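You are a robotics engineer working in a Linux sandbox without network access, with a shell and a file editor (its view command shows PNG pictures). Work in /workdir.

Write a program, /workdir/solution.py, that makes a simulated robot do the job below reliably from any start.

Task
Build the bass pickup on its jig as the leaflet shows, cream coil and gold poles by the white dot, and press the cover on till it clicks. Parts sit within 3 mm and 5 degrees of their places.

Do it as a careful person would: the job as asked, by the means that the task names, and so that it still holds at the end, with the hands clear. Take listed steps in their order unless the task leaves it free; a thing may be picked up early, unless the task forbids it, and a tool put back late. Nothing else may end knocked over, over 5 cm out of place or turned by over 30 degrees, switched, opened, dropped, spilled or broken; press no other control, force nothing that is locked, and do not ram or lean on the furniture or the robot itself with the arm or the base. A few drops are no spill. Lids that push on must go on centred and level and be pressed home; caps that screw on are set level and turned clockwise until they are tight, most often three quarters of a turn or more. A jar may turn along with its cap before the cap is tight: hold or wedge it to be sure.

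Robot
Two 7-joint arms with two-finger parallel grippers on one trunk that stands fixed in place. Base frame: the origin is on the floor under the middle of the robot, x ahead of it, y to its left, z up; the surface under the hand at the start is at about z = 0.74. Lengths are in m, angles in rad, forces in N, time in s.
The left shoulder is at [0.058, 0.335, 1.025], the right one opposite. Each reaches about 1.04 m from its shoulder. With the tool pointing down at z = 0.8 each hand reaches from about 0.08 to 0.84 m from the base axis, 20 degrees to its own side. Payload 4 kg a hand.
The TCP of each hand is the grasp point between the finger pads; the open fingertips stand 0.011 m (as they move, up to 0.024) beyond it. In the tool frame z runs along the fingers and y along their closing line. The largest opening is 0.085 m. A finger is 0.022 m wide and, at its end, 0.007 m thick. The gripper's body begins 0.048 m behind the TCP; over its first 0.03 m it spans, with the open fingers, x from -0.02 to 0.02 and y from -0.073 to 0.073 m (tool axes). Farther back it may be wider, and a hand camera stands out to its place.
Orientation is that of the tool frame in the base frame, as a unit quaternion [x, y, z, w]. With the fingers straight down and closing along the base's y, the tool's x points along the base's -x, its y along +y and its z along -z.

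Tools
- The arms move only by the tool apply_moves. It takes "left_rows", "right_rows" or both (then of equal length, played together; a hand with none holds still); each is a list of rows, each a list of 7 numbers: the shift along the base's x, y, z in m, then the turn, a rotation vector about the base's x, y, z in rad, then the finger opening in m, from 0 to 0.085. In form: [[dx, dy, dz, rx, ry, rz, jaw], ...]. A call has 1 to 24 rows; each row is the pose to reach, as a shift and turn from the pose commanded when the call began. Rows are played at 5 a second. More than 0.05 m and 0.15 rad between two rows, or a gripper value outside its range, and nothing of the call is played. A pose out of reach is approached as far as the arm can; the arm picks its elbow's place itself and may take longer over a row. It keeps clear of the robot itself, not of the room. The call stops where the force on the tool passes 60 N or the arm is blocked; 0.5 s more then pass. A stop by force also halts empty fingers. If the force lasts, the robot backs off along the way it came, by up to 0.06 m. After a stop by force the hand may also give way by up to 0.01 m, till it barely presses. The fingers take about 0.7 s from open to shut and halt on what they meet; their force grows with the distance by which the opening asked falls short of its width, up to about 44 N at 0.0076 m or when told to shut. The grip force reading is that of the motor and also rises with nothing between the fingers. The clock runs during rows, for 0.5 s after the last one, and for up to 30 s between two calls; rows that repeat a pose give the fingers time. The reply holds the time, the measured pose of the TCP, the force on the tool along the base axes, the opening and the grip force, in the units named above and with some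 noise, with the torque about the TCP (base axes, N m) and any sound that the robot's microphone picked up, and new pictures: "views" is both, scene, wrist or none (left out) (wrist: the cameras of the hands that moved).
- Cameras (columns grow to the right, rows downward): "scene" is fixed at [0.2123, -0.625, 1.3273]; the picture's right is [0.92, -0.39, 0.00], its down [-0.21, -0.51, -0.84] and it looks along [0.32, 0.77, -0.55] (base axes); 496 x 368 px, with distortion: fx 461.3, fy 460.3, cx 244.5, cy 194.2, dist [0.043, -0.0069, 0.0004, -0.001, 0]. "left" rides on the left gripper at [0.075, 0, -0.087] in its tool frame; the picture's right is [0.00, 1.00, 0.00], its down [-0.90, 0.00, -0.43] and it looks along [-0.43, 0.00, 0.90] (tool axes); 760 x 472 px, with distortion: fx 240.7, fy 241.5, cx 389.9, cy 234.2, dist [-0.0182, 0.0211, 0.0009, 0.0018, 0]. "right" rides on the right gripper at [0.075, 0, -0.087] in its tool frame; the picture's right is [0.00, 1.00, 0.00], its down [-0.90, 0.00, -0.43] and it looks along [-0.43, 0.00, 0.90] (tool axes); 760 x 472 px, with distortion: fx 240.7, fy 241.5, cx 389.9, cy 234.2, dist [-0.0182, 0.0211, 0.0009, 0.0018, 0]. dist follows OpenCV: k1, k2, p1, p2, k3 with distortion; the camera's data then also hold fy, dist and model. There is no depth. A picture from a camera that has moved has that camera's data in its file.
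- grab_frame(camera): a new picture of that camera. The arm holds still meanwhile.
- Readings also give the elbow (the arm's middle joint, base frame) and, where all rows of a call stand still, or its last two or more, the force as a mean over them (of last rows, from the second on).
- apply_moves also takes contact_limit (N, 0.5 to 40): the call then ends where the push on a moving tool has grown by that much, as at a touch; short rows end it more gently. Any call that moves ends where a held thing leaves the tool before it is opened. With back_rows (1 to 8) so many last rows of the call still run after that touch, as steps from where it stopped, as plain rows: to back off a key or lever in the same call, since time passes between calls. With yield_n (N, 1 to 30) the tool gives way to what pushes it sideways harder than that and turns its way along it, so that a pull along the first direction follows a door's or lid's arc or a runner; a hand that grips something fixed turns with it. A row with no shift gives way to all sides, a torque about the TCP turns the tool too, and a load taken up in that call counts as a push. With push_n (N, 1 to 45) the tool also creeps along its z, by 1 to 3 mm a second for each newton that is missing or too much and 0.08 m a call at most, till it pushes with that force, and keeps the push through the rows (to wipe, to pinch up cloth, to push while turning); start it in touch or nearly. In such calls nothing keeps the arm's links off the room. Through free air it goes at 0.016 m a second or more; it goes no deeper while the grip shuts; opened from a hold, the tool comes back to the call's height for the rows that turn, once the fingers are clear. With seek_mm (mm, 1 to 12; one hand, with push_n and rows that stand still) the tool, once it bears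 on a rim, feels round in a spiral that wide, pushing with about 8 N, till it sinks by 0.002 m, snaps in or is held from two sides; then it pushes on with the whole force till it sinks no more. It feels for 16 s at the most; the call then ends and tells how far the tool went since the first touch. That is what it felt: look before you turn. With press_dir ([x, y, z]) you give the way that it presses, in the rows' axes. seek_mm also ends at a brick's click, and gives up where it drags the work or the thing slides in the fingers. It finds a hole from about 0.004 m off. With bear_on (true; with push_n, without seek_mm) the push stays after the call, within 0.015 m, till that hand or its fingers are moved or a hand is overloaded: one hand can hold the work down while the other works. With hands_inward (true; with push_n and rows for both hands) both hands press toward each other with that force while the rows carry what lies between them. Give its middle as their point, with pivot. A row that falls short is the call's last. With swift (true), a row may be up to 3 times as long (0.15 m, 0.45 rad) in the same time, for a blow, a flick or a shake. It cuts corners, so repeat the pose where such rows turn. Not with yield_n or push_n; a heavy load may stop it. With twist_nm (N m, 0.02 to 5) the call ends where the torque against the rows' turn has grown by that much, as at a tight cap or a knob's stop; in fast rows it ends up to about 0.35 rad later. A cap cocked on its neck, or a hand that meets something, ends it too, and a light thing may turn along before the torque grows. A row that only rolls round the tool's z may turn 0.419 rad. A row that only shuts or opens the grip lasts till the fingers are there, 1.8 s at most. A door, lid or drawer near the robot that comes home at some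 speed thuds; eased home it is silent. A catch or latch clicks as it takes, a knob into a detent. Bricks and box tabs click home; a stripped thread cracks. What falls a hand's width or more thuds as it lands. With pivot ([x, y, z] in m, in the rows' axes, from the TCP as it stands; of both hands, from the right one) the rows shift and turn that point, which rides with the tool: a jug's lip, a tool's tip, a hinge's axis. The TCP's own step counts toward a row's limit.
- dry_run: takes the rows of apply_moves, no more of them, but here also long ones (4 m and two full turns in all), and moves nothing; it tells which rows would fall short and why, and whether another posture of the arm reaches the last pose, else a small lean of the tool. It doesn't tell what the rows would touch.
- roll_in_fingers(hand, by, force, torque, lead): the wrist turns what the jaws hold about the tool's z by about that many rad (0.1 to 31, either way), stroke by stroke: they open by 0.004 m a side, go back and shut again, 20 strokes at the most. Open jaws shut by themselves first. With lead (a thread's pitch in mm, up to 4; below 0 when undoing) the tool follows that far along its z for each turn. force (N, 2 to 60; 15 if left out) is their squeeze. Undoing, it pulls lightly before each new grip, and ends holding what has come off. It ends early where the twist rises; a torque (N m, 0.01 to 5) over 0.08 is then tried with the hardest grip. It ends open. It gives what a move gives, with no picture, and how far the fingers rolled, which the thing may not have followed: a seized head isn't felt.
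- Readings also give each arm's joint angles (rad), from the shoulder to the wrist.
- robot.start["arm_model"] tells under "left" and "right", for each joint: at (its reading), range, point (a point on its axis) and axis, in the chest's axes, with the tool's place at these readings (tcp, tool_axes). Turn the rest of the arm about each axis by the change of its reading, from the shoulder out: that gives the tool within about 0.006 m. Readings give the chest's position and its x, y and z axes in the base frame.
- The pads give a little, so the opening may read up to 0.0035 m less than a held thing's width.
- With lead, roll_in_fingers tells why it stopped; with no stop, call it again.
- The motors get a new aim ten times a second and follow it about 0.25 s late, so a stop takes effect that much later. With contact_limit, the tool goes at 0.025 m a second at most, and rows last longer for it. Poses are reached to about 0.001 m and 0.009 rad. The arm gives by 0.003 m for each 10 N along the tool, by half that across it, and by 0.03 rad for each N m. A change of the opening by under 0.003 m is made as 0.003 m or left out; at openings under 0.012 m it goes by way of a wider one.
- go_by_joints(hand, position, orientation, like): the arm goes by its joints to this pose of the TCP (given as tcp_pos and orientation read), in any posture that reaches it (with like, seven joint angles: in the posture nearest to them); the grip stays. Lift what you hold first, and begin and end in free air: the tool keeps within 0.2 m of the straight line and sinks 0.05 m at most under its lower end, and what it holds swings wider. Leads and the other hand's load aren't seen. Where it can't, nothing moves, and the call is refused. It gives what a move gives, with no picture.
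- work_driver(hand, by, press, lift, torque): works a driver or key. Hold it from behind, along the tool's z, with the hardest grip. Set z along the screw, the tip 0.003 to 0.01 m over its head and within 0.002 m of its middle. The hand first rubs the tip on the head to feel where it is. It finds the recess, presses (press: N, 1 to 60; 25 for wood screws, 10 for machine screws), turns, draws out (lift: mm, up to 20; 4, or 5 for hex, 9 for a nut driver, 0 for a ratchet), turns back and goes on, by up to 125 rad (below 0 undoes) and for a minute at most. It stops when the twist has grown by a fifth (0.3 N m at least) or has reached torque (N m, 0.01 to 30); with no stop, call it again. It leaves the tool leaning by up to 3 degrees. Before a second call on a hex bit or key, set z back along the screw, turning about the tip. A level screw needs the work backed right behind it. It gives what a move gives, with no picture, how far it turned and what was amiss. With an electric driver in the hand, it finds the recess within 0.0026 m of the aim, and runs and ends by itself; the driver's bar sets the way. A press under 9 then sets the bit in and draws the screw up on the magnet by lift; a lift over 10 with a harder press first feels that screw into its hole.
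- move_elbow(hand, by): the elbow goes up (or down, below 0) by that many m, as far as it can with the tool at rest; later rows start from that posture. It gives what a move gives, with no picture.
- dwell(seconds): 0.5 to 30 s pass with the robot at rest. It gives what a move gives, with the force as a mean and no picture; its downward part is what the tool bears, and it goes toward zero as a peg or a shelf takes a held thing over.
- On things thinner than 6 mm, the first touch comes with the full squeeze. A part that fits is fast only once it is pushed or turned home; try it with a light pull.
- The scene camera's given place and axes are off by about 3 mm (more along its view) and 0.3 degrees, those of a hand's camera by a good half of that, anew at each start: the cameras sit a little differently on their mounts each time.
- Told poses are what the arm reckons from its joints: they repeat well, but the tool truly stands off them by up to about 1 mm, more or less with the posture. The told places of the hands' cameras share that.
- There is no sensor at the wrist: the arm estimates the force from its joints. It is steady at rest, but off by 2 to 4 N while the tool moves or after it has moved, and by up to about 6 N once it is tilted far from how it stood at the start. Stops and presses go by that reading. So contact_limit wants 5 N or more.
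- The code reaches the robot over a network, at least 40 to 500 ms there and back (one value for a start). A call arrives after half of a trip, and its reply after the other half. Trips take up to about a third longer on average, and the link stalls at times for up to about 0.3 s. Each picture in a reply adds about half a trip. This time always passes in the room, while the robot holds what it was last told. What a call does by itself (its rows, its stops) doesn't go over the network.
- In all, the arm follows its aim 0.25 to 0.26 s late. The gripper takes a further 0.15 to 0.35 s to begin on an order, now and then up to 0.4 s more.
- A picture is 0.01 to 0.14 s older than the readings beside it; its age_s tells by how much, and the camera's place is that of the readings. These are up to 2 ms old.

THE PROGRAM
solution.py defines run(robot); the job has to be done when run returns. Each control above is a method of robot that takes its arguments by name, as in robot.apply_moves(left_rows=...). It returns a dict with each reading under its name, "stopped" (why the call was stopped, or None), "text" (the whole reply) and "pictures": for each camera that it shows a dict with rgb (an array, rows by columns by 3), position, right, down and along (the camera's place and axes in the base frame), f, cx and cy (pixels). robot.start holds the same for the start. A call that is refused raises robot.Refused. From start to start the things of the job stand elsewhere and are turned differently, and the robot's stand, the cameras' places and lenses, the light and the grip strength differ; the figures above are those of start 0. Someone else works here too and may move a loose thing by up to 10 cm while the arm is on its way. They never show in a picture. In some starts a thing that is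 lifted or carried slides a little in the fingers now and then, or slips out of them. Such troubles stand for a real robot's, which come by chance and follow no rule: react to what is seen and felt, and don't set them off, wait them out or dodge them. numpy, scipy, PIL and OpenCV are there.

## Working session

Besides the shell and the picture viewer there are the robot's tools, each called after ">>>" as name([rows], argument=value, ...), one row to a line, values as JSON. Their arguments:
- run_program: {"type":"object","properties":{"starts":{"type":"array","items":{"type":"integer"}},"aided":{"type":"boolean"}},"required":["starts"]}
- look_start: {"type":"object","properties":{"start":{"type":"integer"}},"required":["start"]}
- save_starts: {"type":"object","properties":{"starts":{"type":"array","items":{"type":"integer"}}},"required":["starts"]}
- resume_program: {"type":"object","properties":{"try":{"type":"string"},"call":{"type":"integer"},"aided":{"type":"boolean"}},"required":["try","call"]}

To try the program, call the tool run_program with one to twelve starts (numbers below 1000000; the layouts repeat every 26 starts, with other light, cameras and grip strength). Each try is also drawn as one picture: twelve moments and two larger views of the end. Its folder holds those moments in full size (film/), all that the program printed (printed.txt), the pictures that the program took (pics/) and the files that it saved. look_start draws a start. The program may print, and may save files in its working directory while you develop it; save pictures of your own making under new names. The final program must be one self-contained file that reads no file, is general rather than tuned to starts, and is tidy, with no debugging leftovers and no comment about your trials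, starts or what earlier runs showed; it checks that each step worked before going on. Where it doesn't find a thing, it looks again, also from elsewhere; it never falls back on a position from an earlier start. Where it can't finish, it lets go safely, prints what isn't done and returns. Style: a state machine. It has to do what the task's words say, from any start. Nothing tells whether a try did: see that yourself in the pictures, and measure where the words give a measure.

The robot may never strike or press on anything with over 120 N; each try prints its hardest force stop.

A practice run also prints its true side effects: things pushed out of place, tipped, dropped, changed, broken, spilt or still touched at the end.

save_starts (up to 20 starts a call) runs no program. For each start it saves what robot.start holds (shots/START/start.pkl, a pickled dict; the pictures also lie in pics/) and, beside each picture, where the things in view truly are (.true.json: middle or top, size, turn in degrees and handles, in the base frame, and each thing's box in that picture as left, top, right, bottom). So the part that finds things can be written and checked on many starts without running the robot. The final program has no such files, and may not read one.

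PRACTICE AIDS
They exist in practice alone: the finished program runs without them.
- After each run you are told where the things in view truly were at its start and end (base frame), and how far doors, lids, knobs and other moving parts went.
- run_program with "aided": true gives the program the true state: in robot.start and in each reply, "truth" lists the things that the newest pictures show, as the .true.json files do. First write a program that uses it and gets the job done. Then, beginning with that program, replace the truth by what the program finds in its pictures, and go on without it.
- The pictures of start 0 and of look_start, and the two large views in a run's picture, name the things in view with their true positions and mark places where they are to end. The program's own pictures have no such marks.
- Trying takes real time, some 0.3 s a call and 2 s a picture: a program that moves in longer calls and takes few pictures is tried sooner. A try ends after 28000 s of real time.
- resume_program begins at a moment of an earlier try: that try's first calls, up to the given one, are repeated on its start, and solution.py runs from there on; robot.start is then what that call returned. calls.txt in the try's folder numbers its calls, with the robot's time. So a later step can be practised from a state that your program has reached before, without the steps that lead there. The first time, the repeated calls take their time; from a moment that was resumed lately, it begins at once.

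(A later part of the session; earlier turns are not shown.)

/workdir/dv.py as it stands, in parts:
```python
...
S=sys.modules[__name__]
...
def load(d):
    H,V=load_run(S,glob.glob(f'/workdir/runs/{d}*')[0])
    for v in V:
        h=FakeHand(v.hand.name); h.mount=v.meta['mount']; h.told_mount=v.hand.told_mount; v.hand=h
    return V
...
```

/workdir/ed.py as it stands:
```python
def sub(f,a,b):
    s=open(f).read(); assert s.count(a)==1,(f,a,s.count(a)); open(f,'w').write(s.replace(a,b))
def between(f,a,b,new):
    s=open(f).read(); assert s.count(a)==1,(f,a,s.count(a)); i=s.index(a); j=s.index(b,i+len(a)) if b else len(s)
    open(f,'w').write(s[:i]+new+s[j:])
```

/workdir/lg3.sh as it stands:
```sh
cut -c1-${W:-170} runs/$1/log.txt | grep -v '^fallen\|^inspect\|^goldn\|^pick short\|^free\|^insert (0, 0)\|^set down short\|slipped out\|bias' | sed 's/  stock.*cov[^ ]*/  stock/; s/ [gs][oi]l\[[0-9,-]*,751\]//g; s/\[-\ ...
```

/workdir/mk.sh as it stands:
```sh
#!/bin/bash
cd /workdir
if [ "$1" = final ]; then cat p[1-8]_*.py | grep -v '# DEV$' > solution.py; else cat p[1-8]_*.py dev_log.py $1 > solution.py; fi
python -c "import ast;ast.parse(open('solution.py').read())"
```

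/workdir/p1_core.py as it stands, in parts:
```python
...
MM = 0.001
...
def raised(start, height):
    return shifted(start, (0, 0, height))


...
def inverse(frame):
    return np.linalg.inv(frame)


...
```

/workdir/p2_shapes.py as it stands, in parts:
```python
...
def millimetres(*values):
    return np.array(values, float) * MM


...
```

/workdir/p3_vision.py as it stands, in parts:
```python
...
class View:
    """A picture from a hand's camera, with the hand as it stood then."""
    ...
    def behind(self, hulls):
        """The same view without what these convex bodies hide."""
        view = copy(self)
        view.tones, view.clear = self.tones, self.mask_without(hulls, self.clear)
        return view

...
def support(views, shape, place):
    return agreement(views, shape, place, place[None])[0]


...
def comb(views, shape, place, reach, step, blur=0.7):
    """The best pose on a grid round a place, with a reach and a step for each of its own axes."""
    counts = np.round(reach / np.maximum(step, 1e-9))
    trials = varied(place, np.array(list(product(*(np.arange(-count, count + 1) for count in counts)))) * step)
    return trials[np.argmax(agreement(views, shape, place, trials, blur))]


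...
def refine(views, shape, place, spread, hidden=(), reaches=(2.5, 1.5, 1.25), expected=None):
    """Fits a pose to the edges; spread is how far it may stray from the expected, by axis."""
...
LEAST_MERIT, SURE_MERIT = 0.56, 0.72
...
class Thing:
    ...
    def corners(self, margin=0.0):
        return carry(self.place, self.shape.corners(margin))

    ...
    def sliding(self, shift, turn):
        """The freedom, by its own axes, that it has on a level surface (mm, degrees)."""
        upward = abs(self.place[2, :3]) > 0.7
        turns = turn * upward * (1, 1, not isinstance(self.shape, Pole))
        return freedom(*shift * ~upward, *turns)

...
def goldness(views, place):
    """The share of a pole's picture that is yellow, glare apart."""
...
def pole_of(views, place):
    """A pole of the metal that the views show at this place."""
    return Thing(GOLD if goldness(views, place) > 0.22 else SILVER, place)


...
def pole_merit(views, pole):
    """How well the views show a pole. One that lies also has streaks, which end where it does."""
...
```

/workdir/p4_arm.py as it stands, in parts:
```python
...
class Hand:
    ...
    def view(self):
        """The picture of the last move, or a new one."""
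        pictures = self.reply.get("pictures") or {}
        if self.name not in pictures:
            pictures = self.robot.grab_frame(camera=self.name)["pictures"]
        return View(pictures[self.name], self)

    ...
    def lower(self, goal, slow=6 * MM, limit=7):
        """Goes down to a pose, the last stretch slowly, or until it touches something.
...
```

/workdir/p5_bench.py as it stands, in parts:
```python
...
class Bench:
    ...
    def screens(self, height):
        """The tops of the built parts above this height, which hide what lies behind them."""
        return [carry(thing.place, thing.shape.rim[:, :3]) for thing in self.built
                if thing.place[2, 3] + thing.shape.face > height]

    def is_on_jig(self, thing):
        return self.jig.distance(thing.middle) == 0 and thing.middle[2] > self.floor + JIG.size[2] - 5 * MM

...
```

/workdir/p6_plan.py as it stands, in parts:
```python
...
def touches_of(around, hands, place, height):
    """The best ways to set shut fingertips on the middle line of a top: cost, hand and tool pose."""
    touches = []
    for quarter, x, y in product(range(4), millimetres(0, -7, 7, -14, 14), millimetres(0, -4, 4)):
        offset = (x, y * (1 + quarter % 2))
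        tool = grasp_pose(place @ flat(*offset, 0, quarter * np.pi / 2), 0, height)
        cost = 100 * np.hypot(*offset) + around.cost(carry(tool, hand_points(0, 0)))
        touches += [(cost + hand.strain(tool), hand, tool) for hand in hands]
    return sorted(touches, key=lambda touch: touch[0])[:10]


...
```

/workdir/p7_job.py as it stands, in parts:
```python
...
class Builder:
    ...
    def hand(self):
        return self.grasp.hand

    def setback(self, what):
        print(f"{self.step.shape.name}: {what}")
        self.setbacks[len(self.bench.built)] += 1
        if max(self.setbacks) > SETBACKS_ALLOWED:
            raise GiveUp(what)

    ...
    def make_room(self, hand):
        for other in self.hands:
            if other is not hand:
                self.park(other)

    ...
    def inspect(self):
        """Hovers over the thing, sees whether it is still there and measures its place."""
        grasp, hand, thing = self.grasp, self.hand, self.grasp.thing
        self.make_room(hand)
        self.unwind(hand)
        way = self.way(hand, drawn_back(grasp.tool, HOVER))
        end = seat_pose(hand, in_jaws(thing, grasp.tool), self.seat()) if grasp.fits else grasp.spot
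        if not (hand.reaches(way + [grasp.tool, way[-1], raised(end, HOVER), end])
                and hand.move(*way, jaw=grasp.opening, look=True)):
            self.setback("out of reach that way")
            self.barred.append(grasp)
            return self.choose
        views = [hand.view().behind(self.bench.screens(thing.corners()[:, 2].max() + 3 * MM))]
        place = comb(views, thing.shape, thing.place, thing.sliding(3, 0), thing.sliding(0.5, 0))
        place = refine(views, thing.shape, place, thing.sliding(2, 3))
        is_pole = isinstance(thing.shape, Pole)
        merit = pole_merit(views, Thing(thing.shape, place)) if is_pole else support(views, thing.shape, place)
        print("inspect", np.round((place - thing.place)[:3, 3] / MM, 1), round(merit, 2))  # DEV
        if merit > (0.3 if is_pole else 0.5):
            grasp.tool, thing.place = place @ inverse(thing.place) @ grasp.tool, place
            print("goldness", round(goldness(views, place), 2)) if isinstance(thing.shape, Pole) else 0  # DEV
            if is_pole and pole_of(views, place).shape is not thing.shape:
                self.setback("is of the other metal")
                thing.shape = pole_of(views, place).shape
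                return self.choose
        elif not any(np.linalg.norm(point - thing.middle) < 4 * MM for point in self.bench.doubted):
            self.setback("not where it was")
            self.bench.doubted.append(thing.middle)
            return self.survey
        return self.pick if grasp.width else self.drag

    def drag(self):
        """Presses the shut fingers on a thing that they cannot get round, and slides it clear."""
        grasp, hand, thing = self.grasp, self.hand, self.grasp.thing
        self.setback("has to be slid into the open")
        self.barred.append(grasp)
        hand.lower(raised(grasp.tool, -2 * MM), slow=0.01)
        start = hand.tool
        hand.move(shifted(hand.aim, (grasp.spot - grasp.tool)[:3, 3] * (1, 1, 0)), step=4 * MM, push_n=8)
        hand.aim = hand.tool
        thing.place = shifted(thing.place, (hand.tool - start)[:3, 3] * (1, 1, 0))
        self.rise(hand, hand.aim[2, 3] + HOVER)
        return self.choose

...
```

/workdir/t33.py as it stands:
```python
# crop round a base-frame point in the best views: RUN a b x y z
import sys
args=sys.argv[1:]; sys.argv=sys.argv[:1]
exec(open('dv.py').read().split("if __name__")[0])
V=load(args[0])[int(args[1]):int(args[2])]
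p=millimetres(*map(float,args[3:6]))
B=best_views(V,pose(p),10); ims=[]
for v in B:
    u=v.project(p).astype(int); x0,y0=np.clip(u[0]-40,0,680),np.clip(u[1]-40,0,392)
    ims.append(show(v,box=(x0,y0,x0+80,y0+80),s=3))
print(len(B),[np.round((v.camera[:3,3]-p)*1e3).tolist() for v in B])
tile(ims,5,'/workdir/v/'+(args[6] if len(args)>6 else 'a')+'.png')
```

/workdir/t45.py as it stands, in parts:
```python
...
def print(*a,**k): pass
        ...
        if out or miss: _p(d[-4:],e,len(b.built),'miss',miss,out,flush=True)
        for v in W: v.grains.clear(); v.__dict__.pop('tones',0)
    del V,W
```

```bash
cd /workdir; pkill -f t45.py; cat dev_load.py; cat v/old.txt
```

```text
import pickle,json,glob,cv2,numpy as np,os
class FakeHand:
    def __init__(s,name): s.name=name; s.side=1 if name=='left' else -1; s.mount=None
def load_run(S,d,mount=False):
    meta=pickle.load(open(d+'/views.pkl','rb'))
    J=[(f,json.load(open(f))) for f in sorted(glob.glob(d+'/pics/*.json'),key=lambda f:int(os.path.basename(f).split('_')[0])) if 'true' not in f and 'scene' not in f]
    H={n:FakeHand(n) for n in('left','right')}; V=[]; used=set()
    for m in meta:
        f,j=next((f,j) for f,j in J if f not in used and m['hand'] in os.path.basename(f) and np.allclose(j['position'],m['position'],atol=1e-6)); used.add(f)
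        j=dict(j); j['rgb']=cv2.imread(f[:-5]+'.png')[...,::-1]
        h=H[m['hand']]; h.tool=m['tool']; h.width=m['width']
        if h.mount is None: h.mount=h.told_mount=S.inverse(h.tool)@S.camera_pose(j)
        if mount: h.mount=m['mount']
        v=S.View(j,h); v.meta=m; v.tag=m['tag']; v.file=f[:-5]+'.png'; V.append(v)
    return H,V
def layout(n):
    import re
    out=[];on=False
    for l in open('/workdir/lst.txt'):
        if l.startswith('=='): on=int(l.split()[1])==n%26; continue
        if on:
            m=re.match(r'\s*(.*?) (\[.*?\]) (\[.*?\]) (\S+) (\S+)',l); out.append((m[1],np.array(eval(m[2])),float(m[4]),float(m[5])))
    return out
```

```bash
cd /workdir; python - <<'E'
from ed import *
sub('dev_load.py',"j['rgb']=cv2.imread(f[:-5]+'.png')[...,::-1]","j['rgb']=np.zeros((1,1,3))")
sub('dev_load.py',"v=S.View(j,h); v.meta=m;","v=S.View(j,h); del v.rgb; v.meta=m;")
sub('dev_load.py',"    meta=pickle.load(","""    import functools
    if not hasattr(S.View,'rgb'):
        S.View.rgb=functools.cached_property(lambda v: cv2.imread(v.file)[...,::-1].astype(np.float32)); S.View.rgb.__set_name__(S.View,'rgb')
    meta=pickle.load(""")
sub('t45.py',"v.__dict__.pop('tones',0)","[v.__dict__.pop(k,0) for k in ('tones','rgb','clear')]")
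E
R="034_start1080 039_start1080 034_start1070 034_start1073 034_start1075 034_start1087 034_start1088"
(python t45.py /workdir/bak/039 $R > v/old.txt 2>&1 &) ; timeout 560 python t45.py /workdir $R > v/new.txt 2>&1; sleep 10; cat v/old.txt; echo; cat v/new.txt
```

```text
1080 168 9 miss 0 ['[679, -213, 751]/0 e9000.0', '[519, -118, 751]/0 e9000.0', '[464, -59, 751]/0 e9000.0']
1080 195 11 miss 1 []
1080 211 11 miss 1 []
1080 227 11 miss 1 []
1080 243 11 miss 1 []
1080 259 11 miss 1 []
1080 275 11 miss 0 ['[793, -424, 745]/90 e385.0']
1080 291 11 miss 1 []

1080 168 9 miss 0 ['[679, -213, 751]/0 e9000.0', '[519, -118, 751]/0 e9000.0', '[464, -59, 751]/0 e9000.0']
1080 195 11 miss 0 ['[596, -19, 765]/90 e3.0']
1080 211 11 miss 0 ['[595, -19, 765]/90 e2.1']
1080 227 11 miss 0 ['[594, -18, 766]/90 e0.8']
1080 243 11 miss 0 ['[595, -19, 766]/90 e1.7']
1080 259 11 miss 0 ['[594, -18, 767]/90 e0.2']
1080 275 11 miss 0 ['[793, -424, 745]/90 e385.0']
1080 291 11 miss 0 ['[594, -18, 766]/90 e0.9']
```

```bash
cd /workdir; pkill -f t45.py; ./mk.sh har_x.py; R="034_start1070 034_start1073 034_start1075 034_start1087 034_start1088 032_start1043 032_start1050 032_start1053 032_start1061"; (time python t45.py /workdir $R) > v/new.txt 2>&1 &
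sleep 1
```

```text
(no output)
```

>>> resume_program(try="034_start1080", call=351, aided=true)

```text
start 1080: the program ran to its end; ended at 1482 s after 166 calls; force stops 0; side effects: none; picture: runs/040_start1080/film.png
truly, at the start (base frame, m): brass base plate middle [0.444, 0.065, 0.749], turned -65.0 degrees; ferrite bar middle [0.502, -0.075, 0.743], turned 80.0 degrees; cream coil middle [0.546, 0.127, 0.746], turned 108.0 degrees; black coil middle [0.706, 0.077, 0.746], turned -159.0 degrees; gold pole piece middle [0.568, 0.045, 0.751], turned 5.0 degrees; gold pole piece middle [0.734, -0.013, 0.751], turned 70.0 degrees; gold pole piece middle [0.716, -0.234, 0.751], turned -159.0 degrees; gold pole piece middle [0.416, -0.197, 0.751], turned -152.0 degrees; silver pole piece middle [0.451, -0.224, 0.751], turned 71.0 degrees; silver pole piece middle [0.464, -0.059, 0.751], turned -155.0 degrees; silver pole piece middle [0.68, -0.213, 0.751], turned -89.0 degrees; silver pole piece middle [0.454, -0.153, 0.751], turned 168.0 degrees; pickup cover middle [0.705, -0.131, 0.751], turned 145.0 degrees; pole holder middle [0.573, -0.23, 0.747], turned 0.0 degrees
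truly, at the end (base frame, m): brass base plate middle [0.589, -0.065, 0.769], turned -90.0 degrees; cream coil middle [0.577, -0.065, 0.774], turned 90.0 degrees; black coil middle [0.6, -0.065, 0.774], turned -90.0 degrees; gold pole piece middle [0.578, -0.074, 0.773], turned -42.0 degrees; gold pole piece middle [0.577, -0.055, 0.773], turned 101.0 degrees; gold pole piece middle [0.577, -0.036, 0.773], turned 100.0 degrees; gold pole piece middle [0.578, -0.093, 0.773], turned -133.0 degrees; silver pole piece middle [0.6, -0.093, 0.773], turned 73.0 degrees; silver pole piece middle [0.6, -0.074, 0.773], turned -170.0 degrees; silver pole piece middle [0.6, -0.055, 0.773], turned -76.0 degrees; silver pole piece middle [0.6, -0.036, 0.773], turned 121.0 degrees; pickup cover middle [0.589, -0.065, 0.773], turned 90.0 degrees; switch tip middle [0.521, -0.599, 0.806], turned -90.0 degrees; knurled nut middle [0.521, -0.599, 0.791], turned -90.0 degrees; black knob middle [0.528, -0.649, 0.805], turned -90.0 degrees; knurled nut middle [0.528, -0.649, 0.791], turned -90.0 degrees
25.  -0. 766.] left twist 74 lean [31. 16.] open 24 fits False cost 10.4 [442. -10. 764.]
inspect [4.3 1.6 0. ] -0.01
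silver pole: not where it was
  stock pol[574,-230,748] cov[706,-131,751]
silver pole: not in sight
  stock pol[573,-230,748] cov[705,-131,751]
silver pole: not in sight
  stock pol[573,-230,748] cov[705,-131,751] sil[603,-12,771]
== [11] v119 t=1320.8 silver pole [603. -12. 771.] right twist 121 lean [-0. -0.] open 24 fits False cost 12.0 [446. -23. 773.]
inspect [0.1 0.2 0. ] 0.83
goldness 0.47
silver pole: is of the other metal
== [11] v120 t=1359.1 gold pole [603. -12. 771.] right twist 121 lean [ 0. -0.] open 24 fits False cost 12.0 [446. -23. 773.]
inspect [-0.1 -0.  -0. ] 0.83
goldness 0.44
pick short -0.3 width 0.0091
set down short 0.1
bright 0.99 seated [ 0.  -0.2  0.5] [ 0. -0. -0.] 0.89
  stock pol[573,-230,748] cov[706,-130,751] sil[448,-32,751]
== [11] v135 t=1398.3 silver pole [448. -32. 751.] right twist 128 lean [0. 0.] open 24 fits True cost 0.4 
inspect [ 0.2 -0.2 -0. ] 0.7
goldness 0.0
pick short -0.3 width 0.0096
insert (0, 0) 11.6 [0.  0.1]
bright 1.05 seated [ 0.2 -0.2  0.7] [0. 0. 0.] 0.86
== [12] v139 t=1433.1 cover [ 706. -130.  751.] right twist 52 lean [0. 0.] open 64 fits True cost 1.0 
inspect [-0.1  0.1 -0. ] 0.96
pick short 0.1 width 0.0499
free [-0.4  0.1 -0. ] 0.0 0.83 held [-0.3 -0.  -0. ] [ 0.  -0.  -0.1] 0.84
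insert (0, 0) 6.0 [0.2 0.5]
seated [-0.2  0.1  1.7] [0.1 0.1 0.1] 0.89
press 15 0.8069 []
   ! press right True ['heard: snap']
press 25 0.8059999999999999 ['snap']
   ! press right False []
   ! press right False ['stopped in row 1 (right hand): the held thing left the tool; the commanded pose is now the measured one']
seated [ 0.1 -0.1  0.8] [0.3 0.2 0.2] 0.9
The pickup is built and its cover has clicked home.
```

```bash
cd /workdir; cut -c1-150 runs/040_start1080/log.txt | head -40; cat v/new.txt; python - <<'E'
import pickle
L=pickle.load(open('/workdir/runs/040_start1080/views.pkl','rb')); last=None
for i,l in enumerate(L):
    t=[(x['centre'],x['tilt']) for x in (l['truth'] or []) if 'silver' in x['name'] and abs(x['centre'][2]-.773)>.0005 or 'silver' in x['name'] and x['centre'][1]>-.03]
    if t and t!=last: print(i,l['tag'],l['time'],t); last=t
E
```

```text
  stock pol[574,-230,748] cov[706,-131,751] sil[595,-17,765]/90
== [11] v12 t=865.0 silver pole [595. -17. 765.] left twist 151 lean [-0.  0.] open 0 fits False cost 14.1 [638.  16. 794.]
inspect [ 1.  -1.4 -0. ] 0.41
goldness 0.24
silver pole: is of the other metal
== [11] v13 t=903.8 gold pole [596. -19. 765.] right twist 95 lean [ 0. -0.] open 0 fits False cost 17.2 [641.  12. 794.]
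inspect [-0.6 -5.3  0. ] 0.5
goldness 0.5
silver pole: has to be slid into the open
   ! drag right False []
   ! drag right False []
== [11] v14 t=922.3 gold pole [631.  -2. 765.] left twist 73 lean [31. 15.] open 24 fits False cost 9.4 [442. -10. 764.]
inspect [ 2.5 -0.3 -0. ] -0.02
silver pole: not where it was
  stock pol[574,-230,748] cov[705,-131,751]
silver pole: not in sight
  stock pol[573,-230,748] cov[705,-131,751] sil[593,-19,767]/90
== [11] v43 t=1006.8 silver pole [593. -19. 767.] left twist 163 lean [-0.  0.] open 0 fits False cost 13.8 [620.  15. 796.]
inspect [ 3.5 -2.4 -0. ] 0.38
goldness 0.2
silver pole: has to be slid into the open
   ! drag left False []
   ! drag left False []
== [11] v44 t=1053.9 silver pole [613.  -5. 767.] right twist 170 lean [-0. -0.] open 24 fits False cost 21.4 [446. -24. 765.]
inspect [-1.8 -1.8 -0. ] -0.13
silver pole: not where it was
  stock pol[574,-230,748] cov[705,-130,751]
silver pole: not in sight
  stock pol[573,-229,748] cov[705,-131,751] sil[593,-19,766]/90
== [11] v73 t=1139.2 silver pole [593. -19. 766.] right twist 270 lean [-0.  0.] open 0 fits False cost 19.0 [635.  16. 795.]
silver pole: out of reach that way
== [11] v73 t=1172.1 silver pole [593. -19. 766.] left twist 64 lean [0. 0.] open 0 fits False cost 23.1 [637.  13. 795.]
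inspect [-1.1  1.8  0. ] 0.73
goldness 0.0
silver pole: has to be slid into the open
   ! drag left False []
   ! drag left False []
== [11] v74 t=1189.2 silver pole [625.  -0. 766.] left twist 74 lean [31. 16.] open 24 fits False cost 10.4 [442. -10. 764.]
inspect [4.3 1.6 0. ] -0.01
silver pole: not where it was
1070 145 5 miss 0 ['[660, -47, 791]/0 e0.6']
1070 184 9 miss 0 ['[640, -5, 791]/0 e0.6']
1070 215 11 miss 0 ['[637, -90, 764]/90 e1.3']
1087 198 9 miss 0 ['[593, 21, 786]/90 e0.5']
1043 207 5 miss 0 ['[608, 23, 771]/0 e0.3']
1043 249 10 miss 0 ['[675, 14, 765]/90 e0.5']
1061 155 5 miss 0 ['[541, 39, 771]/0 e0.9']
1061 197 10 miss 0 ['[631, 100, 771]/0 e0.4']

real	14m30.894s
user	13m35.040s
sys	0m46.716s
0 survey 853.1 [([0.594, -0.018, 0.767], 89)]
14 inspect 931.4 [([0.593, -0.018, 0.767], 90)]
44 inspect 1063.8 [([0.592, -0.018, 0.767], 90)]
74 inspect 1193.2 [([0.603, -0.012, 0.771], 0)]
121 check 1380.0 [([0.448, -0.032, 0.751], 0)]
136 align 1423.0 [([0.6, -0.037, 0.806], 0)]
```

```bash
cd /workdir; python - <<'E'
from ed import *
between('p7_job.py','''        views = [hand.view().behind(''','''        elif not any(np.linalg.norm(point''','''        views = [hand.view().behind(bench.screens(thing.corners()[:, 2].max() + 3 * MM))]
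        place = comb(views, thing.shape, thing.place, thing.sliding(3, 0), thing.sliding(0.5, 0))
        place = refine(views, thing.shape, place, thing.sliding(2, 3))
        is_pole = isinstance(thing.shape, Pole)
        merit = pole_merit(views, Thing(thing.shape, place)) if is_pole else support(views, thing.shape, place)
        print("inspect", np.round((place - thing.place)[:3, 3] / MM, 1), round(merit, 2))  # DEV
        if merit > (0.3 if is_pole else 0.5):
            if merit > LEAST_MERIT or not bench.is_on_jig(thing):
                grasp.tool, thing.place = place @ inverse(thing.place) @ grasp.tool, place
            print("goldness", round(goldness(views, place), 2)) if is_pole else 0  # DEV
            if is_pole and not bench.is_on_jig(thing) and pole_of(views, place).shape is not thing.shape:
                self.setback("is of the other metal")
                thing.shape = pole_of(views, place).shape
                return self.choose
''')
sub('p7_job.py','''        elif not any(np.linalg.norm(point - thing.middle) < 4 * MM for point in self.bench.doubted):
            self.setback("not where it was")
            self.bench.doubted.append(thing.middle)''','''        elif not any(np.linalg.norm(point - thing.middle) < 4 * MM for point in bench.doubted):
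            self.setback("not where it was")
            bench.doubted.append(thing.middle)''')
sub('p7_job.py','''        grasp, hand, thing = self.grasp, self.hand, self.grasp.thing
        self.make_room(hand)
''','''        bench, grasp, hand, thing = self.bench, self.grasp, self.hand, self.grasp.thing
        self.make_room(hand)
''')
E
grep -n "def inspect" -A 32 p7_job.py | tail -22; ./mk.sh har_x.py
```

```text
283-            return self.choose
284-        views = [hand.view().behind(bench.screens(thing.corners()[:, 2].max() + 3 * MM))]
285-        place = comb(views, thing.shape, thing.place, thing.sliding(3, 0), thing.sliding(0.5, 0))
286-        place = refine(views, thing.shape, place, thing.sliding(2, 3))
287-        is_pole = isinstance(thing.shape, Pole)
288-        merit = pole_merit(views, Thing(thing.shape, place)) if is_pole else support(views, thing.shape, place)
289-        print("inspect", np.round((place - thing.place)[:3, 3] / MM, 1), round(merit, 2))  # DEV
290-        if merit > (0.3 if is_pole else 0.5):
291-            if merit > LEAST_MERIT or not bench.is_on_jig(thing):
292-                grasp.tool, thing.place = place @ inverse(thing.place) @ grasp.tool, place
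293-            print("goldness", round(goldness(views, place), 2)) if is_pole else 0  # DEV
294-            if is_pole and not bench.is_on_jig(thing) and pole_of(views, place).shape is not thing.shape:
295-                self.setback("is of the other metal")
296-                thing.shape = pole_of(views, place).shape
297-                return self.choose
298-        elif not any(np.linalg.norm(point - thing.middle) < 4 * MM for point in bench.doubted):
299-            self.setback("not where it was")
300-            bench.doubted.append(thing.middle)
301-            return self.survey
302-        return self.pick if grasp.width else self.drag
303-
304-    def drag(self):
```

>>> resume_program(try="034_start1080", call=351, aided=true)

```text
start 1080: the program ran to its end; ended at 1433 s after 151 calls; force stops 0; side effects: none; picture: runs/041_start1080/film.png
truly, at the start (base frame, m): brass base plate middle [0.444, 0.065, 0.749], turned -65.0 degrees; ferrite bar middle [0.502, -0.075, 0.743], turned 80.0 degrees; cream coil middle [0.546, 0.127, 0.746], turned 108.0 degrees; black coil middle [0.706, 0.077, 0.746], turned -159.0 degrees; gold pole piece middle [0.568, 0.045, 0.751], turned 5.0 degrees; gold pole piece middle [0.734, -0.013, 0.751], turned 70.0 degrees; gold pole piece middle [0.716, -0.234, 0.751], turned -159.0 degrees; gold pole piece middle [0.416, -0.197, 0.751], turned -152.0 degrees; silver pole piece middle [0.451, -0.224, 0.751], turned 71.0 degrees; silver pole piece middle [0.464, -0.059, 0.751], turned -155.0 degrees; silver pole piece middle [0.68, -0.213, 0.751], turned -89.0 degrees; silver pole piece middle [0.454, -0.153, 0.751], turned 168.0 degrees; pickup cover middle [0.705, -0.131, 0.751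], turned 145.0 degrees; pole holder middle [0.573, -0.23, 0.747], turned 0.0 degrees
truly, at the end (base frame, m): brass base plate middle [0.588, -0.064, 0.769], turned -90.0 degrees; cream coil middle [0.577, -0.065, 0.774], turned 90.0 degrees; black coil middle [0.6, -0.064, 0.774], turned -90.0 degrees; gold pole piece middle [0.577, -0.074, 0.773], turned -42.0 degrees; gold pole piece middle [0.578, -0.093, 0.773], turned -133.0 degrees; silver pole piece middle [0.6, -0.093, 0.773], turned 73.0 degrees; pickup cover middle [0.588, -0.064, 0.773], turned 90.0 degrees; switch tip middle [0.521, -0.599, 0.806], turned -90.0 degrees; knurled nut middle [0.521, -0.599, 0.791], turned -90.0 degrees; black knob middle [0.528, -0.649, 0.805], turned -90.0 degrees; knurled nut middle [0.528, -0.649, 0.791], turned -90.0 degrees; new panel middle [0.529, -0.655, 0.784], turned -82.0 degrees; black knob middle [0.537, -0.708, 0.805], turned -90.0 degrees; knurled nut middle [0.537, -0.708, 0.791], turned -90.0 degrees; guitar body middle [0.623, -0.568, 0.774], turned -90.0 degrees; pole holder middle [0.573, -0.23, 0.747], turned 0.0 degrees
766.] left twist 65 lean [0. 0.] open 0 fits False cost 23.1 [637.  13. 795.]
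inspect [-1.3  1.8 -0. ] 0.73
goldness 0.05
silver pole: has to be slid into the open
   ! drag left False []
   ! drag left False []
== [11] v70 t=1170.7 silver pole [625.  -1. 766.] left twist 75 lean [31. 16.] open 24 fits False cost 10.4 [442. -10. 764.]
inspect [-4.   1.1 -0. ] -0.19
silver pole: not where it was
  stock pol[574,-230,748] cov[705,-131,751]
silver pole: not in sight
  stock pol[573,-230,748] cov[705,-131,751]
silver pole: not in sight
  stock pol[573,-230,748] cov[706,-131,751] sil[604,-13,771]
== [11] v115 t=1303.5 silver pole [604. -13. 771.] right twist 121 lean [-0. -0.] open 24 fits False cost 13.0 [446. -23. 773.]
inspect [-0.1 -0.1  0. ] 0.81
goldness 0.47
pick short 0.3 width 0.0091
set down short 0.6
bright 0.99 seated [-0.1 -0.5  0.4] [ 0. -0.  0.] 0.9
== [11] v118 t=1361.9 silver pole [448. -31. 751.] right twist 113 lean [ 0. -0.] open 24 fits True cost 0.4 
inspect [-0.6 -0.1 -0. ] 0.62
goldness 0.0
pick short -0.5 width 0.0091
insert (0, 0) 11.6 [-0.  0.]
bright 1.05 seated [-0.  -0.3  0.4] [ 0.  0. -0.] 0.87
== [12] v122 t=1384.7 cover [ 706. -131.  751.] right twist 52 lean [-0.  0.] open 64 fits True cost 1.0 
inspect [ 0.1  0.1 -0. ] 0.97
pick short -0.1 width 0.0499
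free [-0.   0.1 -0.2] 0.0 0.83 held [ 0.1 -0.  -0. ] [ 0.  -0.   0.1] 0.83
insert (0, 0) 2.1 [0.3 0.3]
seated [-0.  -0.4  1.8] [-0.1  0.3 -0.3] 0.91
press 15 0.8076 []
   ! press right True ['heard: snap']
press 25 0.8060999999999999 ['snap']
   ! press right False []
   ! press right False ['stopped in row 1 (right hand): the held thing left the tool; the commanded pose is now the measured one']
seated [-0.  -0.   0.6] [ 0.4  0.3 -0.1] 0.9
The pickup is built and its cover has clicked home.
```

```bash
cd /workdir; cut -c1-150 runs/041_start1080/log.txt | head -24
```

```text
  stock pol[574,-230,748] cov[706,-131,751] sil[595,-17,765]/90
== [11] v12 t=862.9 silver pole [595. -17. 765.] left twist 152 lean [-0.  0.] open 0 fits False cost 14.0 [638.  16. 794.]
inspect [ 0.8 -2.  -0. ] 0.28
silver pole: not where it was
  stock pol[574,-230,748] cov[705,-131,751] sil[594,-18,766]/90
== [11] v25 t=919.9 silver pole [594. -18. 766.] left twist 158 lean [-0.  0.] open 0 fits False cost 13.8 [624.  13. 795.]
inspect [ 2.7 -2.5 -0. ] 0.38
goldness 0.25
silver pole: has to be slid into the open
   ! drag left False []
   ! drag left False []
== [11] v26 t=967.2 silver pole [615.  -6. 766.] right twist 175 lean [-0. -0.] open 24 fits False cost 21.5 [446. -24. 765.]
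inspect [ 3.4  0.7 -0. ] -0.03
silver pole: not where it was
  stock pol[574,-230,748] cov[705,-131,751] sil[594,-18,766]/90
== [11] v39 t=993.1 silver pole [594. -18. 766.] right twist 89 lean [ 0. -0.] open 0 fits False cost 14.0 [635.  17. 795.]
inspect [-1.  -0.3  0. ] 0.66
goldness 0.0
silver pole: has to be slid into the open
   ! drag right False []
   ! drag right False []
== [11] v40 t=1040.0 silver pole [627.   3. 766.] left twist 79 lean [30. 19.] open 24 fits False cost 9.4 [442. -10. 764.]
inspect [2.8 4.1 0. ] 0.09
silver pole: not where it was
```

```bash
cd /workdir; python - <<'E'
import pickle,numpy as np
np.set_printoptions(suppress=True,linewidth=200,precision=1)
M=pickle.load(open('/workdir/runs/041_start1080/moves.pkl','rb'))
for m in M:
    if m['tag']=='drag': print(m['time'],m['hand'],'goal',m['goal'][:3,3]*1e3,'tool',m['tool'][:3,3]*1e3,'x',np.round(m['tool'][:2,0],2).tolist(),m['force'],(m['stopped'] or '')[:60])
L=pickle.load(open('/workdir/runs/041_start1080/views.pkl','rb')); last=None
for i,l in enumerate(L):
    t=[(x['centre'],x['yaw'],x['tilt']) for x in (l['truth'] or []) if 'silver' in x['name'] and x['centre'][1]>-.03]
    if t and t!=last: print(i,l['tag'],l['time'],t); last=t
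E
```

```text
963.1 left goal [601.1  -3.1 792.7] tool [601.2  -2.9 793.2] x [0.58, -0.81] [ 1.9 -0.4  2.7] 
965.3 left goal [623.8  13.2 792.7] tool [622.2   9.  783.8] x [0.58, -0.81] [-5.9 -1.6  7. ] 
966.3 left goal [622.2   9.  823.8] tool [623.2  14.  816.6] x [0.58, -0.81] [ 1.   1.1 -2.9] 
967.2 left goal [623.2  14.  823.8] tool [624.1  12.7 825.7] x [0.58, -0.81] [-1.4  0.6 -1.1] 
1035.1 right goal [600.4  -4.  793. ] tool [601.1  -4.1 793.7] x [-0.53, 0.85] [0.5 1.3 0.7] 
1038.1 right goal [635.4  17.4 793. ] tool [635.2  17.1 783.7] x [-0.53, 0.85] [-2.4 -3.1  7.2] 
1039.1 right goal [635.2  17.1 823.7] tool [635.2  16.9 818.2] x [-0.54, 0.84] [-1.2 -0.9 -1.6] 
1040.0 right goal [635.2  16.9 823.7] tool [635.5  17.  825. ] x [-0.53, 0.85] [-0.4 -0.7  0.8] 
1166.1 left goal [603.4  -8.3 792.8] tool [604.   -8.3 794.8] x [-0.88, -0.47] [0.9 2.6 2.4] 
1168.8 left goal [636.9  13.3 792.8] tool [635.7   9.  784.1] x [-0.88, -0.47] [-3.6 -1.8  7.4] 
1169.8 left goal [635.7   9.  824.1] tool [636.8  13.9 816.6] x [-0.88, -0.47] [ 1.4  3.5 -4.3] 
1170.7 left goal [636.8  13.9 824.1] tool [636.8  13.7 826.5] x [-0.88, -0.47] [ 0.1 -0.4 -1.8] 
0 survey 852.5 [([0.594, -0.018, 0.767], 126.0, 89)]
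26 inspect 976.7 [([0.593, -0.018, 0.767], 123.0, 89)]
40 inspect 1049.6 [([0.592, -0.018, 0.767], 111.0, 90)]
70 inspect 1174.4 [([0.604, -0.012, 0.771], 106.0, 0)]
```

```bash
cd /workdir; python - <<'E'
from ed import *
sub('p7_job.py','hand.lower(raised(grasp.tool, -2 * MM), slow=0.01)','hand.lower(raised(grasp.tool, -6 * MM), slow=0.014)')
E
./mk.sh har_x.py
```

```text
(no output)
```

>>> resume_program(try="034_start1080", call=351, aided=true)

```text
start 1080: the program ran to its end; ended at 1578 s after 160 calls; force stops 0; side effects: none; picture: runs/042_start1080/film.png
truly, at the start (base frame, m): brass base plate middle [0.444, 0.065, 0.749], turned -65.0 degrees; ferrite bar middle [0.502, -0.075, 0.743], turned 80.0 degrees; cream coil middle [0.546, 0.127, 0.746], turned 108.0 degrees; black coil middle [0.706, 0.077, 0.746], turned -159.0 degrees; gold pole piece middle [0.568, 0.045, 0.751], turned 5.0 degrees; gold pole piece middle [0.734, -0.013, 0.751], turned 70.0 degrees; gold pole piece middle [0.716, -0.234, 0.751], turned -159.0 degrees; gold pole piece middle [0.416, -0.197, 0.751], turned -152.0 degrees; silver pole piece middle [0.451, -0.224, 0.751], turned 71.0 degrees; silver pole piece middle [0.464, -0.059, 0.751], turned -155.0 degrees; silver pole piece middle [0.68, -0.213, 0.751], turned -89.0 degrees; silver pole piece middle [0.454, -0.153, 0.751], turned 168.0 degrees; pickup cover middle [0.705, -0.131, 0.751], turned 145.0 degrees; pole holder middle [0.573, -0.23, 0.747], turned 0.0 degrees
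truly, at the end (base frame, m): brass base plate middle [0.588, -0.065, 0.769], turned -90.0 degrees; cream coil middle [0.576, -0.065, 0.774], turned 91.0 degrees; black coil middle [0.599, -0.065, 0.774], turned -90.0 degrees; gold pole piece middle [0.577, -0.075, 0.773], turned -42.0 degrees; gold pole piece middle [0.577, -0.055, 0.773], turned 101.0 degrees; gold pole piece middle [0.576, -0.036, 0.773], turned 100.0 degrees; gold pole piece middle [0.577, -0.094, 0.773], turned -133.0 degrees; silver pole piece middle [0.6, -0.093, 0.773], turned 74.0 degrees; silver pole piece middle [0.599, -0.074, 0.773], turned -169.0 degrees; silver pole piece middle [0.6, -0.055, 0.773], turned -76.0 degrees; pickup cover middle [0.705, -0.131, 0.751], turned 145.0 degrees; switch tip middle [0.521, -0.599, 0.806], turned -90.0 degrees; knurled nut middle [0.521, -0.599, 0.791], turned -90.0 degrees; black knob middle [0.528, -0.649, 0.805], turned -90.0 degrees; knurled nut middle [0.528, -0.649, 0.791], turned -90.0 degrees; new panel middle [0.529, -0.655, 0.784], turned -82.0 degrees
 open 0 fits False cost 13.9 [635.  20. 794.]
inspect [ 1.4 -2.7  0. ] 0.31
goldness 0.25
silver pole: has to be slid into the open
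   ! drag left False []
   ! drag left False []
== [11] v13 t=914.1 silver pole [625.  -1. 765.] left twist 82 lean [29. 20.] open 24 fits False cost 10.4 [442. -10. 764.]
inspect [-2.5 -0.6  0. ] -0.18
silver pole: not where it was
  stock pol[574,-230,748] cov[705,-131,751] sil[594,-19,765]/90
== [11] v26 t=936.9 silver pole [594. -19. 765.] right twist 88 lean [ 0. -0.] open 0 fits False cost 23.1 [634.  18. 794.]
inspect [-1.8  0.2  0. ] 0.63
goldness 0.0
silver pole: has to be slid into the open
   ! drag right False []
   ! drag right False []
   ! drag right False []
== [11] v27 t=984.4 silver pole [625.   2. 765.] left twist 78 lean [30. 18.] open 24 fits False cost 10.3 [442. -10. 764.]
inspect [-3.4  1.   0. ] -0.06
pick short -0.1 width 0.0019
silver pole: the fingers did not get it
bright 0.1 seated [-0.3  0.1 -1. ] [-0. -0.  0.] 0.0
silver pole: is not on its seat
  stock pol[574,-230,748] cov[706,-131,751]
silver pole: not in sight
  stock pol[573,-230,748] cov[706,-131,751]
silver pole: not in sight
  stock pol[573,-230,748] cov[705,-131,751]
silver pole: not in sight
  stock pol[573,-230,748] cov[705,-131,751]
silver pole: not in sight
  stock pol[573,-229,748] cov[705,-131,751]
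silver pole: not in sight
  stock pol[573,-229,748] cov[705,-131,751]
silver pole: not in sight
  stock pol[573,-230,748] cov[705,-131,751]
silver pole: not in sight
  stock pol[573,-230,748] cov[705,-131,751]
silver pole: not in sight
  stock pol[573,-230,748] cov[705,-131,751]
silver pole: not in sight
  stock pol[573,-230,748] cov[705,-131,751]
silver pole: not in sight
Stopped (not in sight). Not done: silver pole, cover, pressing the cover home
```

```bash
cd /workdir; bash lg3.sh 042_start1080 | head -34; python - <<'E'
import pickle,numpy as np
np.set_printoptions(suppress=True,linewidth=200,precision=1)
M=pickle.load(open('/workdir/runs/042_start1080/moves.pkl','rb'))
for m in M:
    if m['tag']=='drag': print(m['time'],m['hand'],'goal',m['goal'][:3,3]*1e3,'tool',m['tool'][:3,3]*1e3,m['force'],(m['stopped'] or '')[:30])
L=pickle.load(open('/workdir/runs/042_start1080/views.pkl','rb')); last=None
for i,l in enumerate(L):
    t=[(x['centre'],x['yaw'],x['tilt']) for x in (l['truth'] or []) if 'silver' in x['name'] and x['centre'][1]>-.03]
    if t and t!=last: print(i,l['tag'],l['time'],t); last=t
E
```

```text
  stock sil[595,-18,765]/90
== [11] v12 t=864.4 silver pole [595. -18. 765.] left twist 156 lean  open 0 fits False cost 13.9 [635.  20. 794.]
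silver pole: has to be slid into the open
   ! drag left False []
== [11] v13 t=914.1 silver pole [625.  -1. 765.] left twist 82 lean [29. 20.] open 24 fits False cost 10.4 [442. -10. 764.]
silver pole: not where it was
  stock sil[594,-19,765]/90
== [11] v26 t=936.9 silver pole [594. -19. 765.] right twist 88 lean [ 0. -0.] open 0 fits False cost 23.1 [634.  18. 794.]
silver pole: has to be slid into the open
   ! drag right False []
== [11] v27 t=984.4 silver pole [625.   2. 765.] left twist 78 lean [30. 18.] open 24 fits False cost 10.3 [442. -10. 764.]
silver pole: the fingers did not get it
bright 0.1 seated [-0.3  0.1 -1. ] [-0. -0.  0.] 0.0
silver pole: is not on its seat
  stock
silver pole: not in sight
  stock
silver pole: not in sight
  stock
silver pole: not in sight
  stock
silver pole: not in sight
  stock
silver pole: not in sight
  stock
silver pole: not in sight
  stock
silver pole: not in sight
  stock
silver pole: not in sight
  stock
silver pole: not in sight
  stock
silver pole: not in sight
909.0 left goal [602.2  -3.  788.2] tool [602.3  -2.8 788.9] [2.6 2.7 1.4] 
912.0 left goal [635.2  19.7 788.2] tool [631.8  13.6 783.9] [-6.3 -2.9  9.2] 
913.1 left goal [631.8  13.6 823.9] tool [635.1  19.2 819.3] [0.7 0.8 0.1] 
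914.1 left goal [635.1  19.2 823.9] tool [634.8  19.2 823.2] [-0.8  2.2 -2. ] 
979.5 right goal [600.   -5.1 787.9] tool [601.5  -3.6 792.4] [0.9 0.7 5.6] 
982.5 right goal [634.1  17.7 787.9] tool [634.   17.4 783.8] [-3.  -3.   7.3] 
983.4 right goal [634.   17.4 823.8] tool [633.4  17.5 818.2] [-1.2 -2.7 -1.2] 
984.4 right goal [633.4  17.5 823.8] tool [633.8  17.8 825.1] [ 0.4 -0.4  0.1] 
0 survey 852.4 [([0.594, -0.018, 0.767], 126.0, 89)]
13 inspect 920.6 [([0.592, -0.018, 0.767], 121.0, 89)]
27 inspect 993.9 [([0.591, -0.017, 0.767], 100.0, 90)]
```

```bash
cd /workdir; python - <<'E'
from ed import *
sub('p6_plan.py','millimetres(0, -7, 7, -14, 14), millimetres(0, -4, 4)','millimetres(0, -7, 7, -11, 11), millimetres(0, -4, 4)')
E
for i in 212 228 260 244; do python t43.py 034_start1080 $i | cut -c1-220; done;  python t43.py 042_start1080 12 | cut -c1-200; python t43.py 042_start1080 26 | cut -c1-200; python t33.py 042_start1080 28 80 592 -17 767 b
```

```text
[ 0.59554182 -0.01764282  0.7679051 ] [ 6.90546391e-01  7.23288105e-01 -8.70480575e-14]
0 []
72 [(np.float64(13.4), [19.0, 20.0], [2.0, 13.0]), (np.float64(13.4), [19.0, 20.0], [2.0, 13.0]), (np.float64(13.5), [28.0, 29.0], [2.0, 13.0]), (np.float64(13.5), [28.0, 29.0], [2.0, 13.0]), (np.float64(13.7), [7.0, 27.
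[ 0.59378958 -0.01814429  0.76743634] [ 8.02201769e-01  5.97053031e-01 -4.71571632e-13]
0 []
12 [(np.float64(16.6), [22.0, 17.0], [4.0, 13.0]), (np.float64(16.6), [22.0, 17.0], [4.0, 13.0]), (np.float64(16.6), [11.0, 26.0], [4.0, 13.0]), (np.float64(16.6), [11.0, 26.0], [4.0, 13.0]), (np.float64(16.7), [32.0, 24
[ 0.59402848 -0.01789935  0.76608626] [ 7.99691964e-01  6.00410495e-01 -5.35576851e-13]
0 []
36 [(np.float64(16.5), [22.0, 17.0], [4.0, 13.0]), (np.float64(16.5), [22.0, 17.0], [4.0, 13.0]), (np.float64(16.6), [11.0, 26.0], [4.0, 13.0]), (np.float64(16.6), [11.0, 26.0], [4.0, 13.0]), (np.float64(16.7), [32.0, 24
[ 0.59424158 -0.01765374  0.76672971] [ 7.95648746e-01  6.05758263e-01 -5.03591812e-13]
0 []
36 [(np.float64(16.5), [22.0, 17.0], [4.0, 13.0]), (np.float64(16.5), [22.0, 17.0], [4.0, 13.0]), (np.float64(16.6), [11.0, 26.0], [4.0, 13.0]), (np.float64(16.6), [11.0, 26.0], [4.0, 13.0]), (np.float64(16.6), [32.0, 24
[ 0.59522924 -0.01750306  0.76541405] [ 8.23709249e-01  5.67012410e-01 -3.51074159e-13]
0 []
45 [(np.float64(16.7), [33.0, 23.0], [5.0, 13.0]), (np.float64(16.7), [33.0, 23.0], [5.0, 13.0]), (np.float64(17.5), [12.0, 25.0], [5.0, 13.0]), (np.float64(17.5), [12.0, 25.0], [5.0, 13.0]), (np.floa
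[ 0.59356097 -0.01884637  0.76512772] [8.32404302e-01 5.54168817e-01 2.45896209e-14]
0 []
18 [(np.float64(22.8), [33.0, 22.0], [5.0, 13.0]), (np.float64(22.8), [33.0, 22.0], [5.0, 13.0]), (np.float64(23.6), [40.0, 3.0], [5.0, 13.0]), (np.float64(23.6), [40.0, 3.0], [5.0, 13.0]), (np.float6
10 [[31.0, 11.0, 153.0], [32.0, -30.0, 156.0], [31.0, -29.0, 157.0], [-59.0, -9.0, 153.0], [-60.0, -10.0, 153.0], [-12.0, 24.0, 179.0], [-59.0, -50.0, 157.0], [-59.0, -50.0, 157.0], [-60.0, -50.0, 157.0], [-40.0, -109.0, 157.0]]
```

View /workdir/v/b.png

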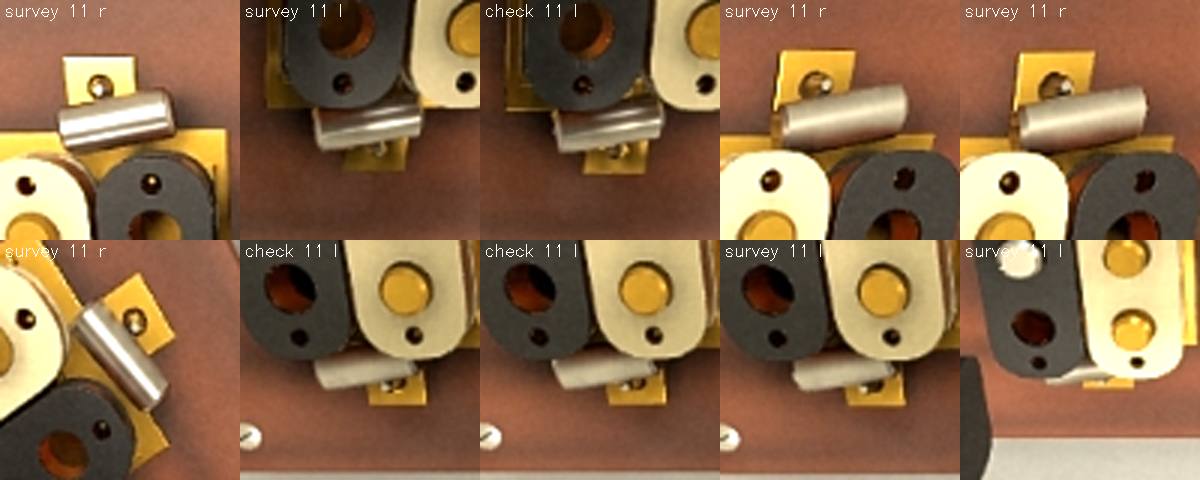

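```bash
cd /workdir && ls && wc -l p*.py && cat mk.sh
```

```text
bak
base.py
calib.pkl
cam.py
crop.py
dev_collect.py
dev_load.py
dev_log.py
dv.py
e1.py
e2.py
ed.py
fit0.py
har_edge.py
har_x.py
inj_at.py
inj_drop.py
inj_edge.py
inj_fly.py
inj_off.py
inj_slide.py
last.sh
lg.py
lg2.py
lg3.sh
lst.py
lst.txt
mk.sh
mkhar.py
p1_core.py
p2_shapes.py
p3_vision.py
p4_arm.py
p5_bench.py
p6_plan.py
p7_job.py
pics
runs
shots
solution.py
start0
t1.py
t10.py
t11.py
t12.py
t13.py
t14.py
t15.py
t16.py
t17.py
t18.py
t19.py
t2.py
t20.py
t21.py
t22.py
t23.py
t24.py
t25.py
t26.py
t27.py
t28.py
t29.py
t3.py
t30.py
t31.py
t32.py
t33.py
t34.py
t35.py
t36.py
t37.py
t38.py
t39.py
t4.py
t40.py
t41.py
t42.py
t43.py
t44.py
t45.py
t5.py
t6.py
t7.py
t8.py
t9.py
v
x005.npy
    84 p1_core.py
   233 p2_shapes.py
   580 p3_vision.py
   195 p4_arm.py
   157 p5_bench.py
   280 p6_plan.py
   537 p7_job.py
  2066 total
#!/bin/bash
cd /workdir
if [ "$1" = final ]; then cat p[1-8]_*.py | grep -v '# DEV$' > solution.py; else cat p[1-8]_*.py dev_log.py $1 > solution.py; fi
python -c "import ast;ast.parse(open('solution.py').read())"
```

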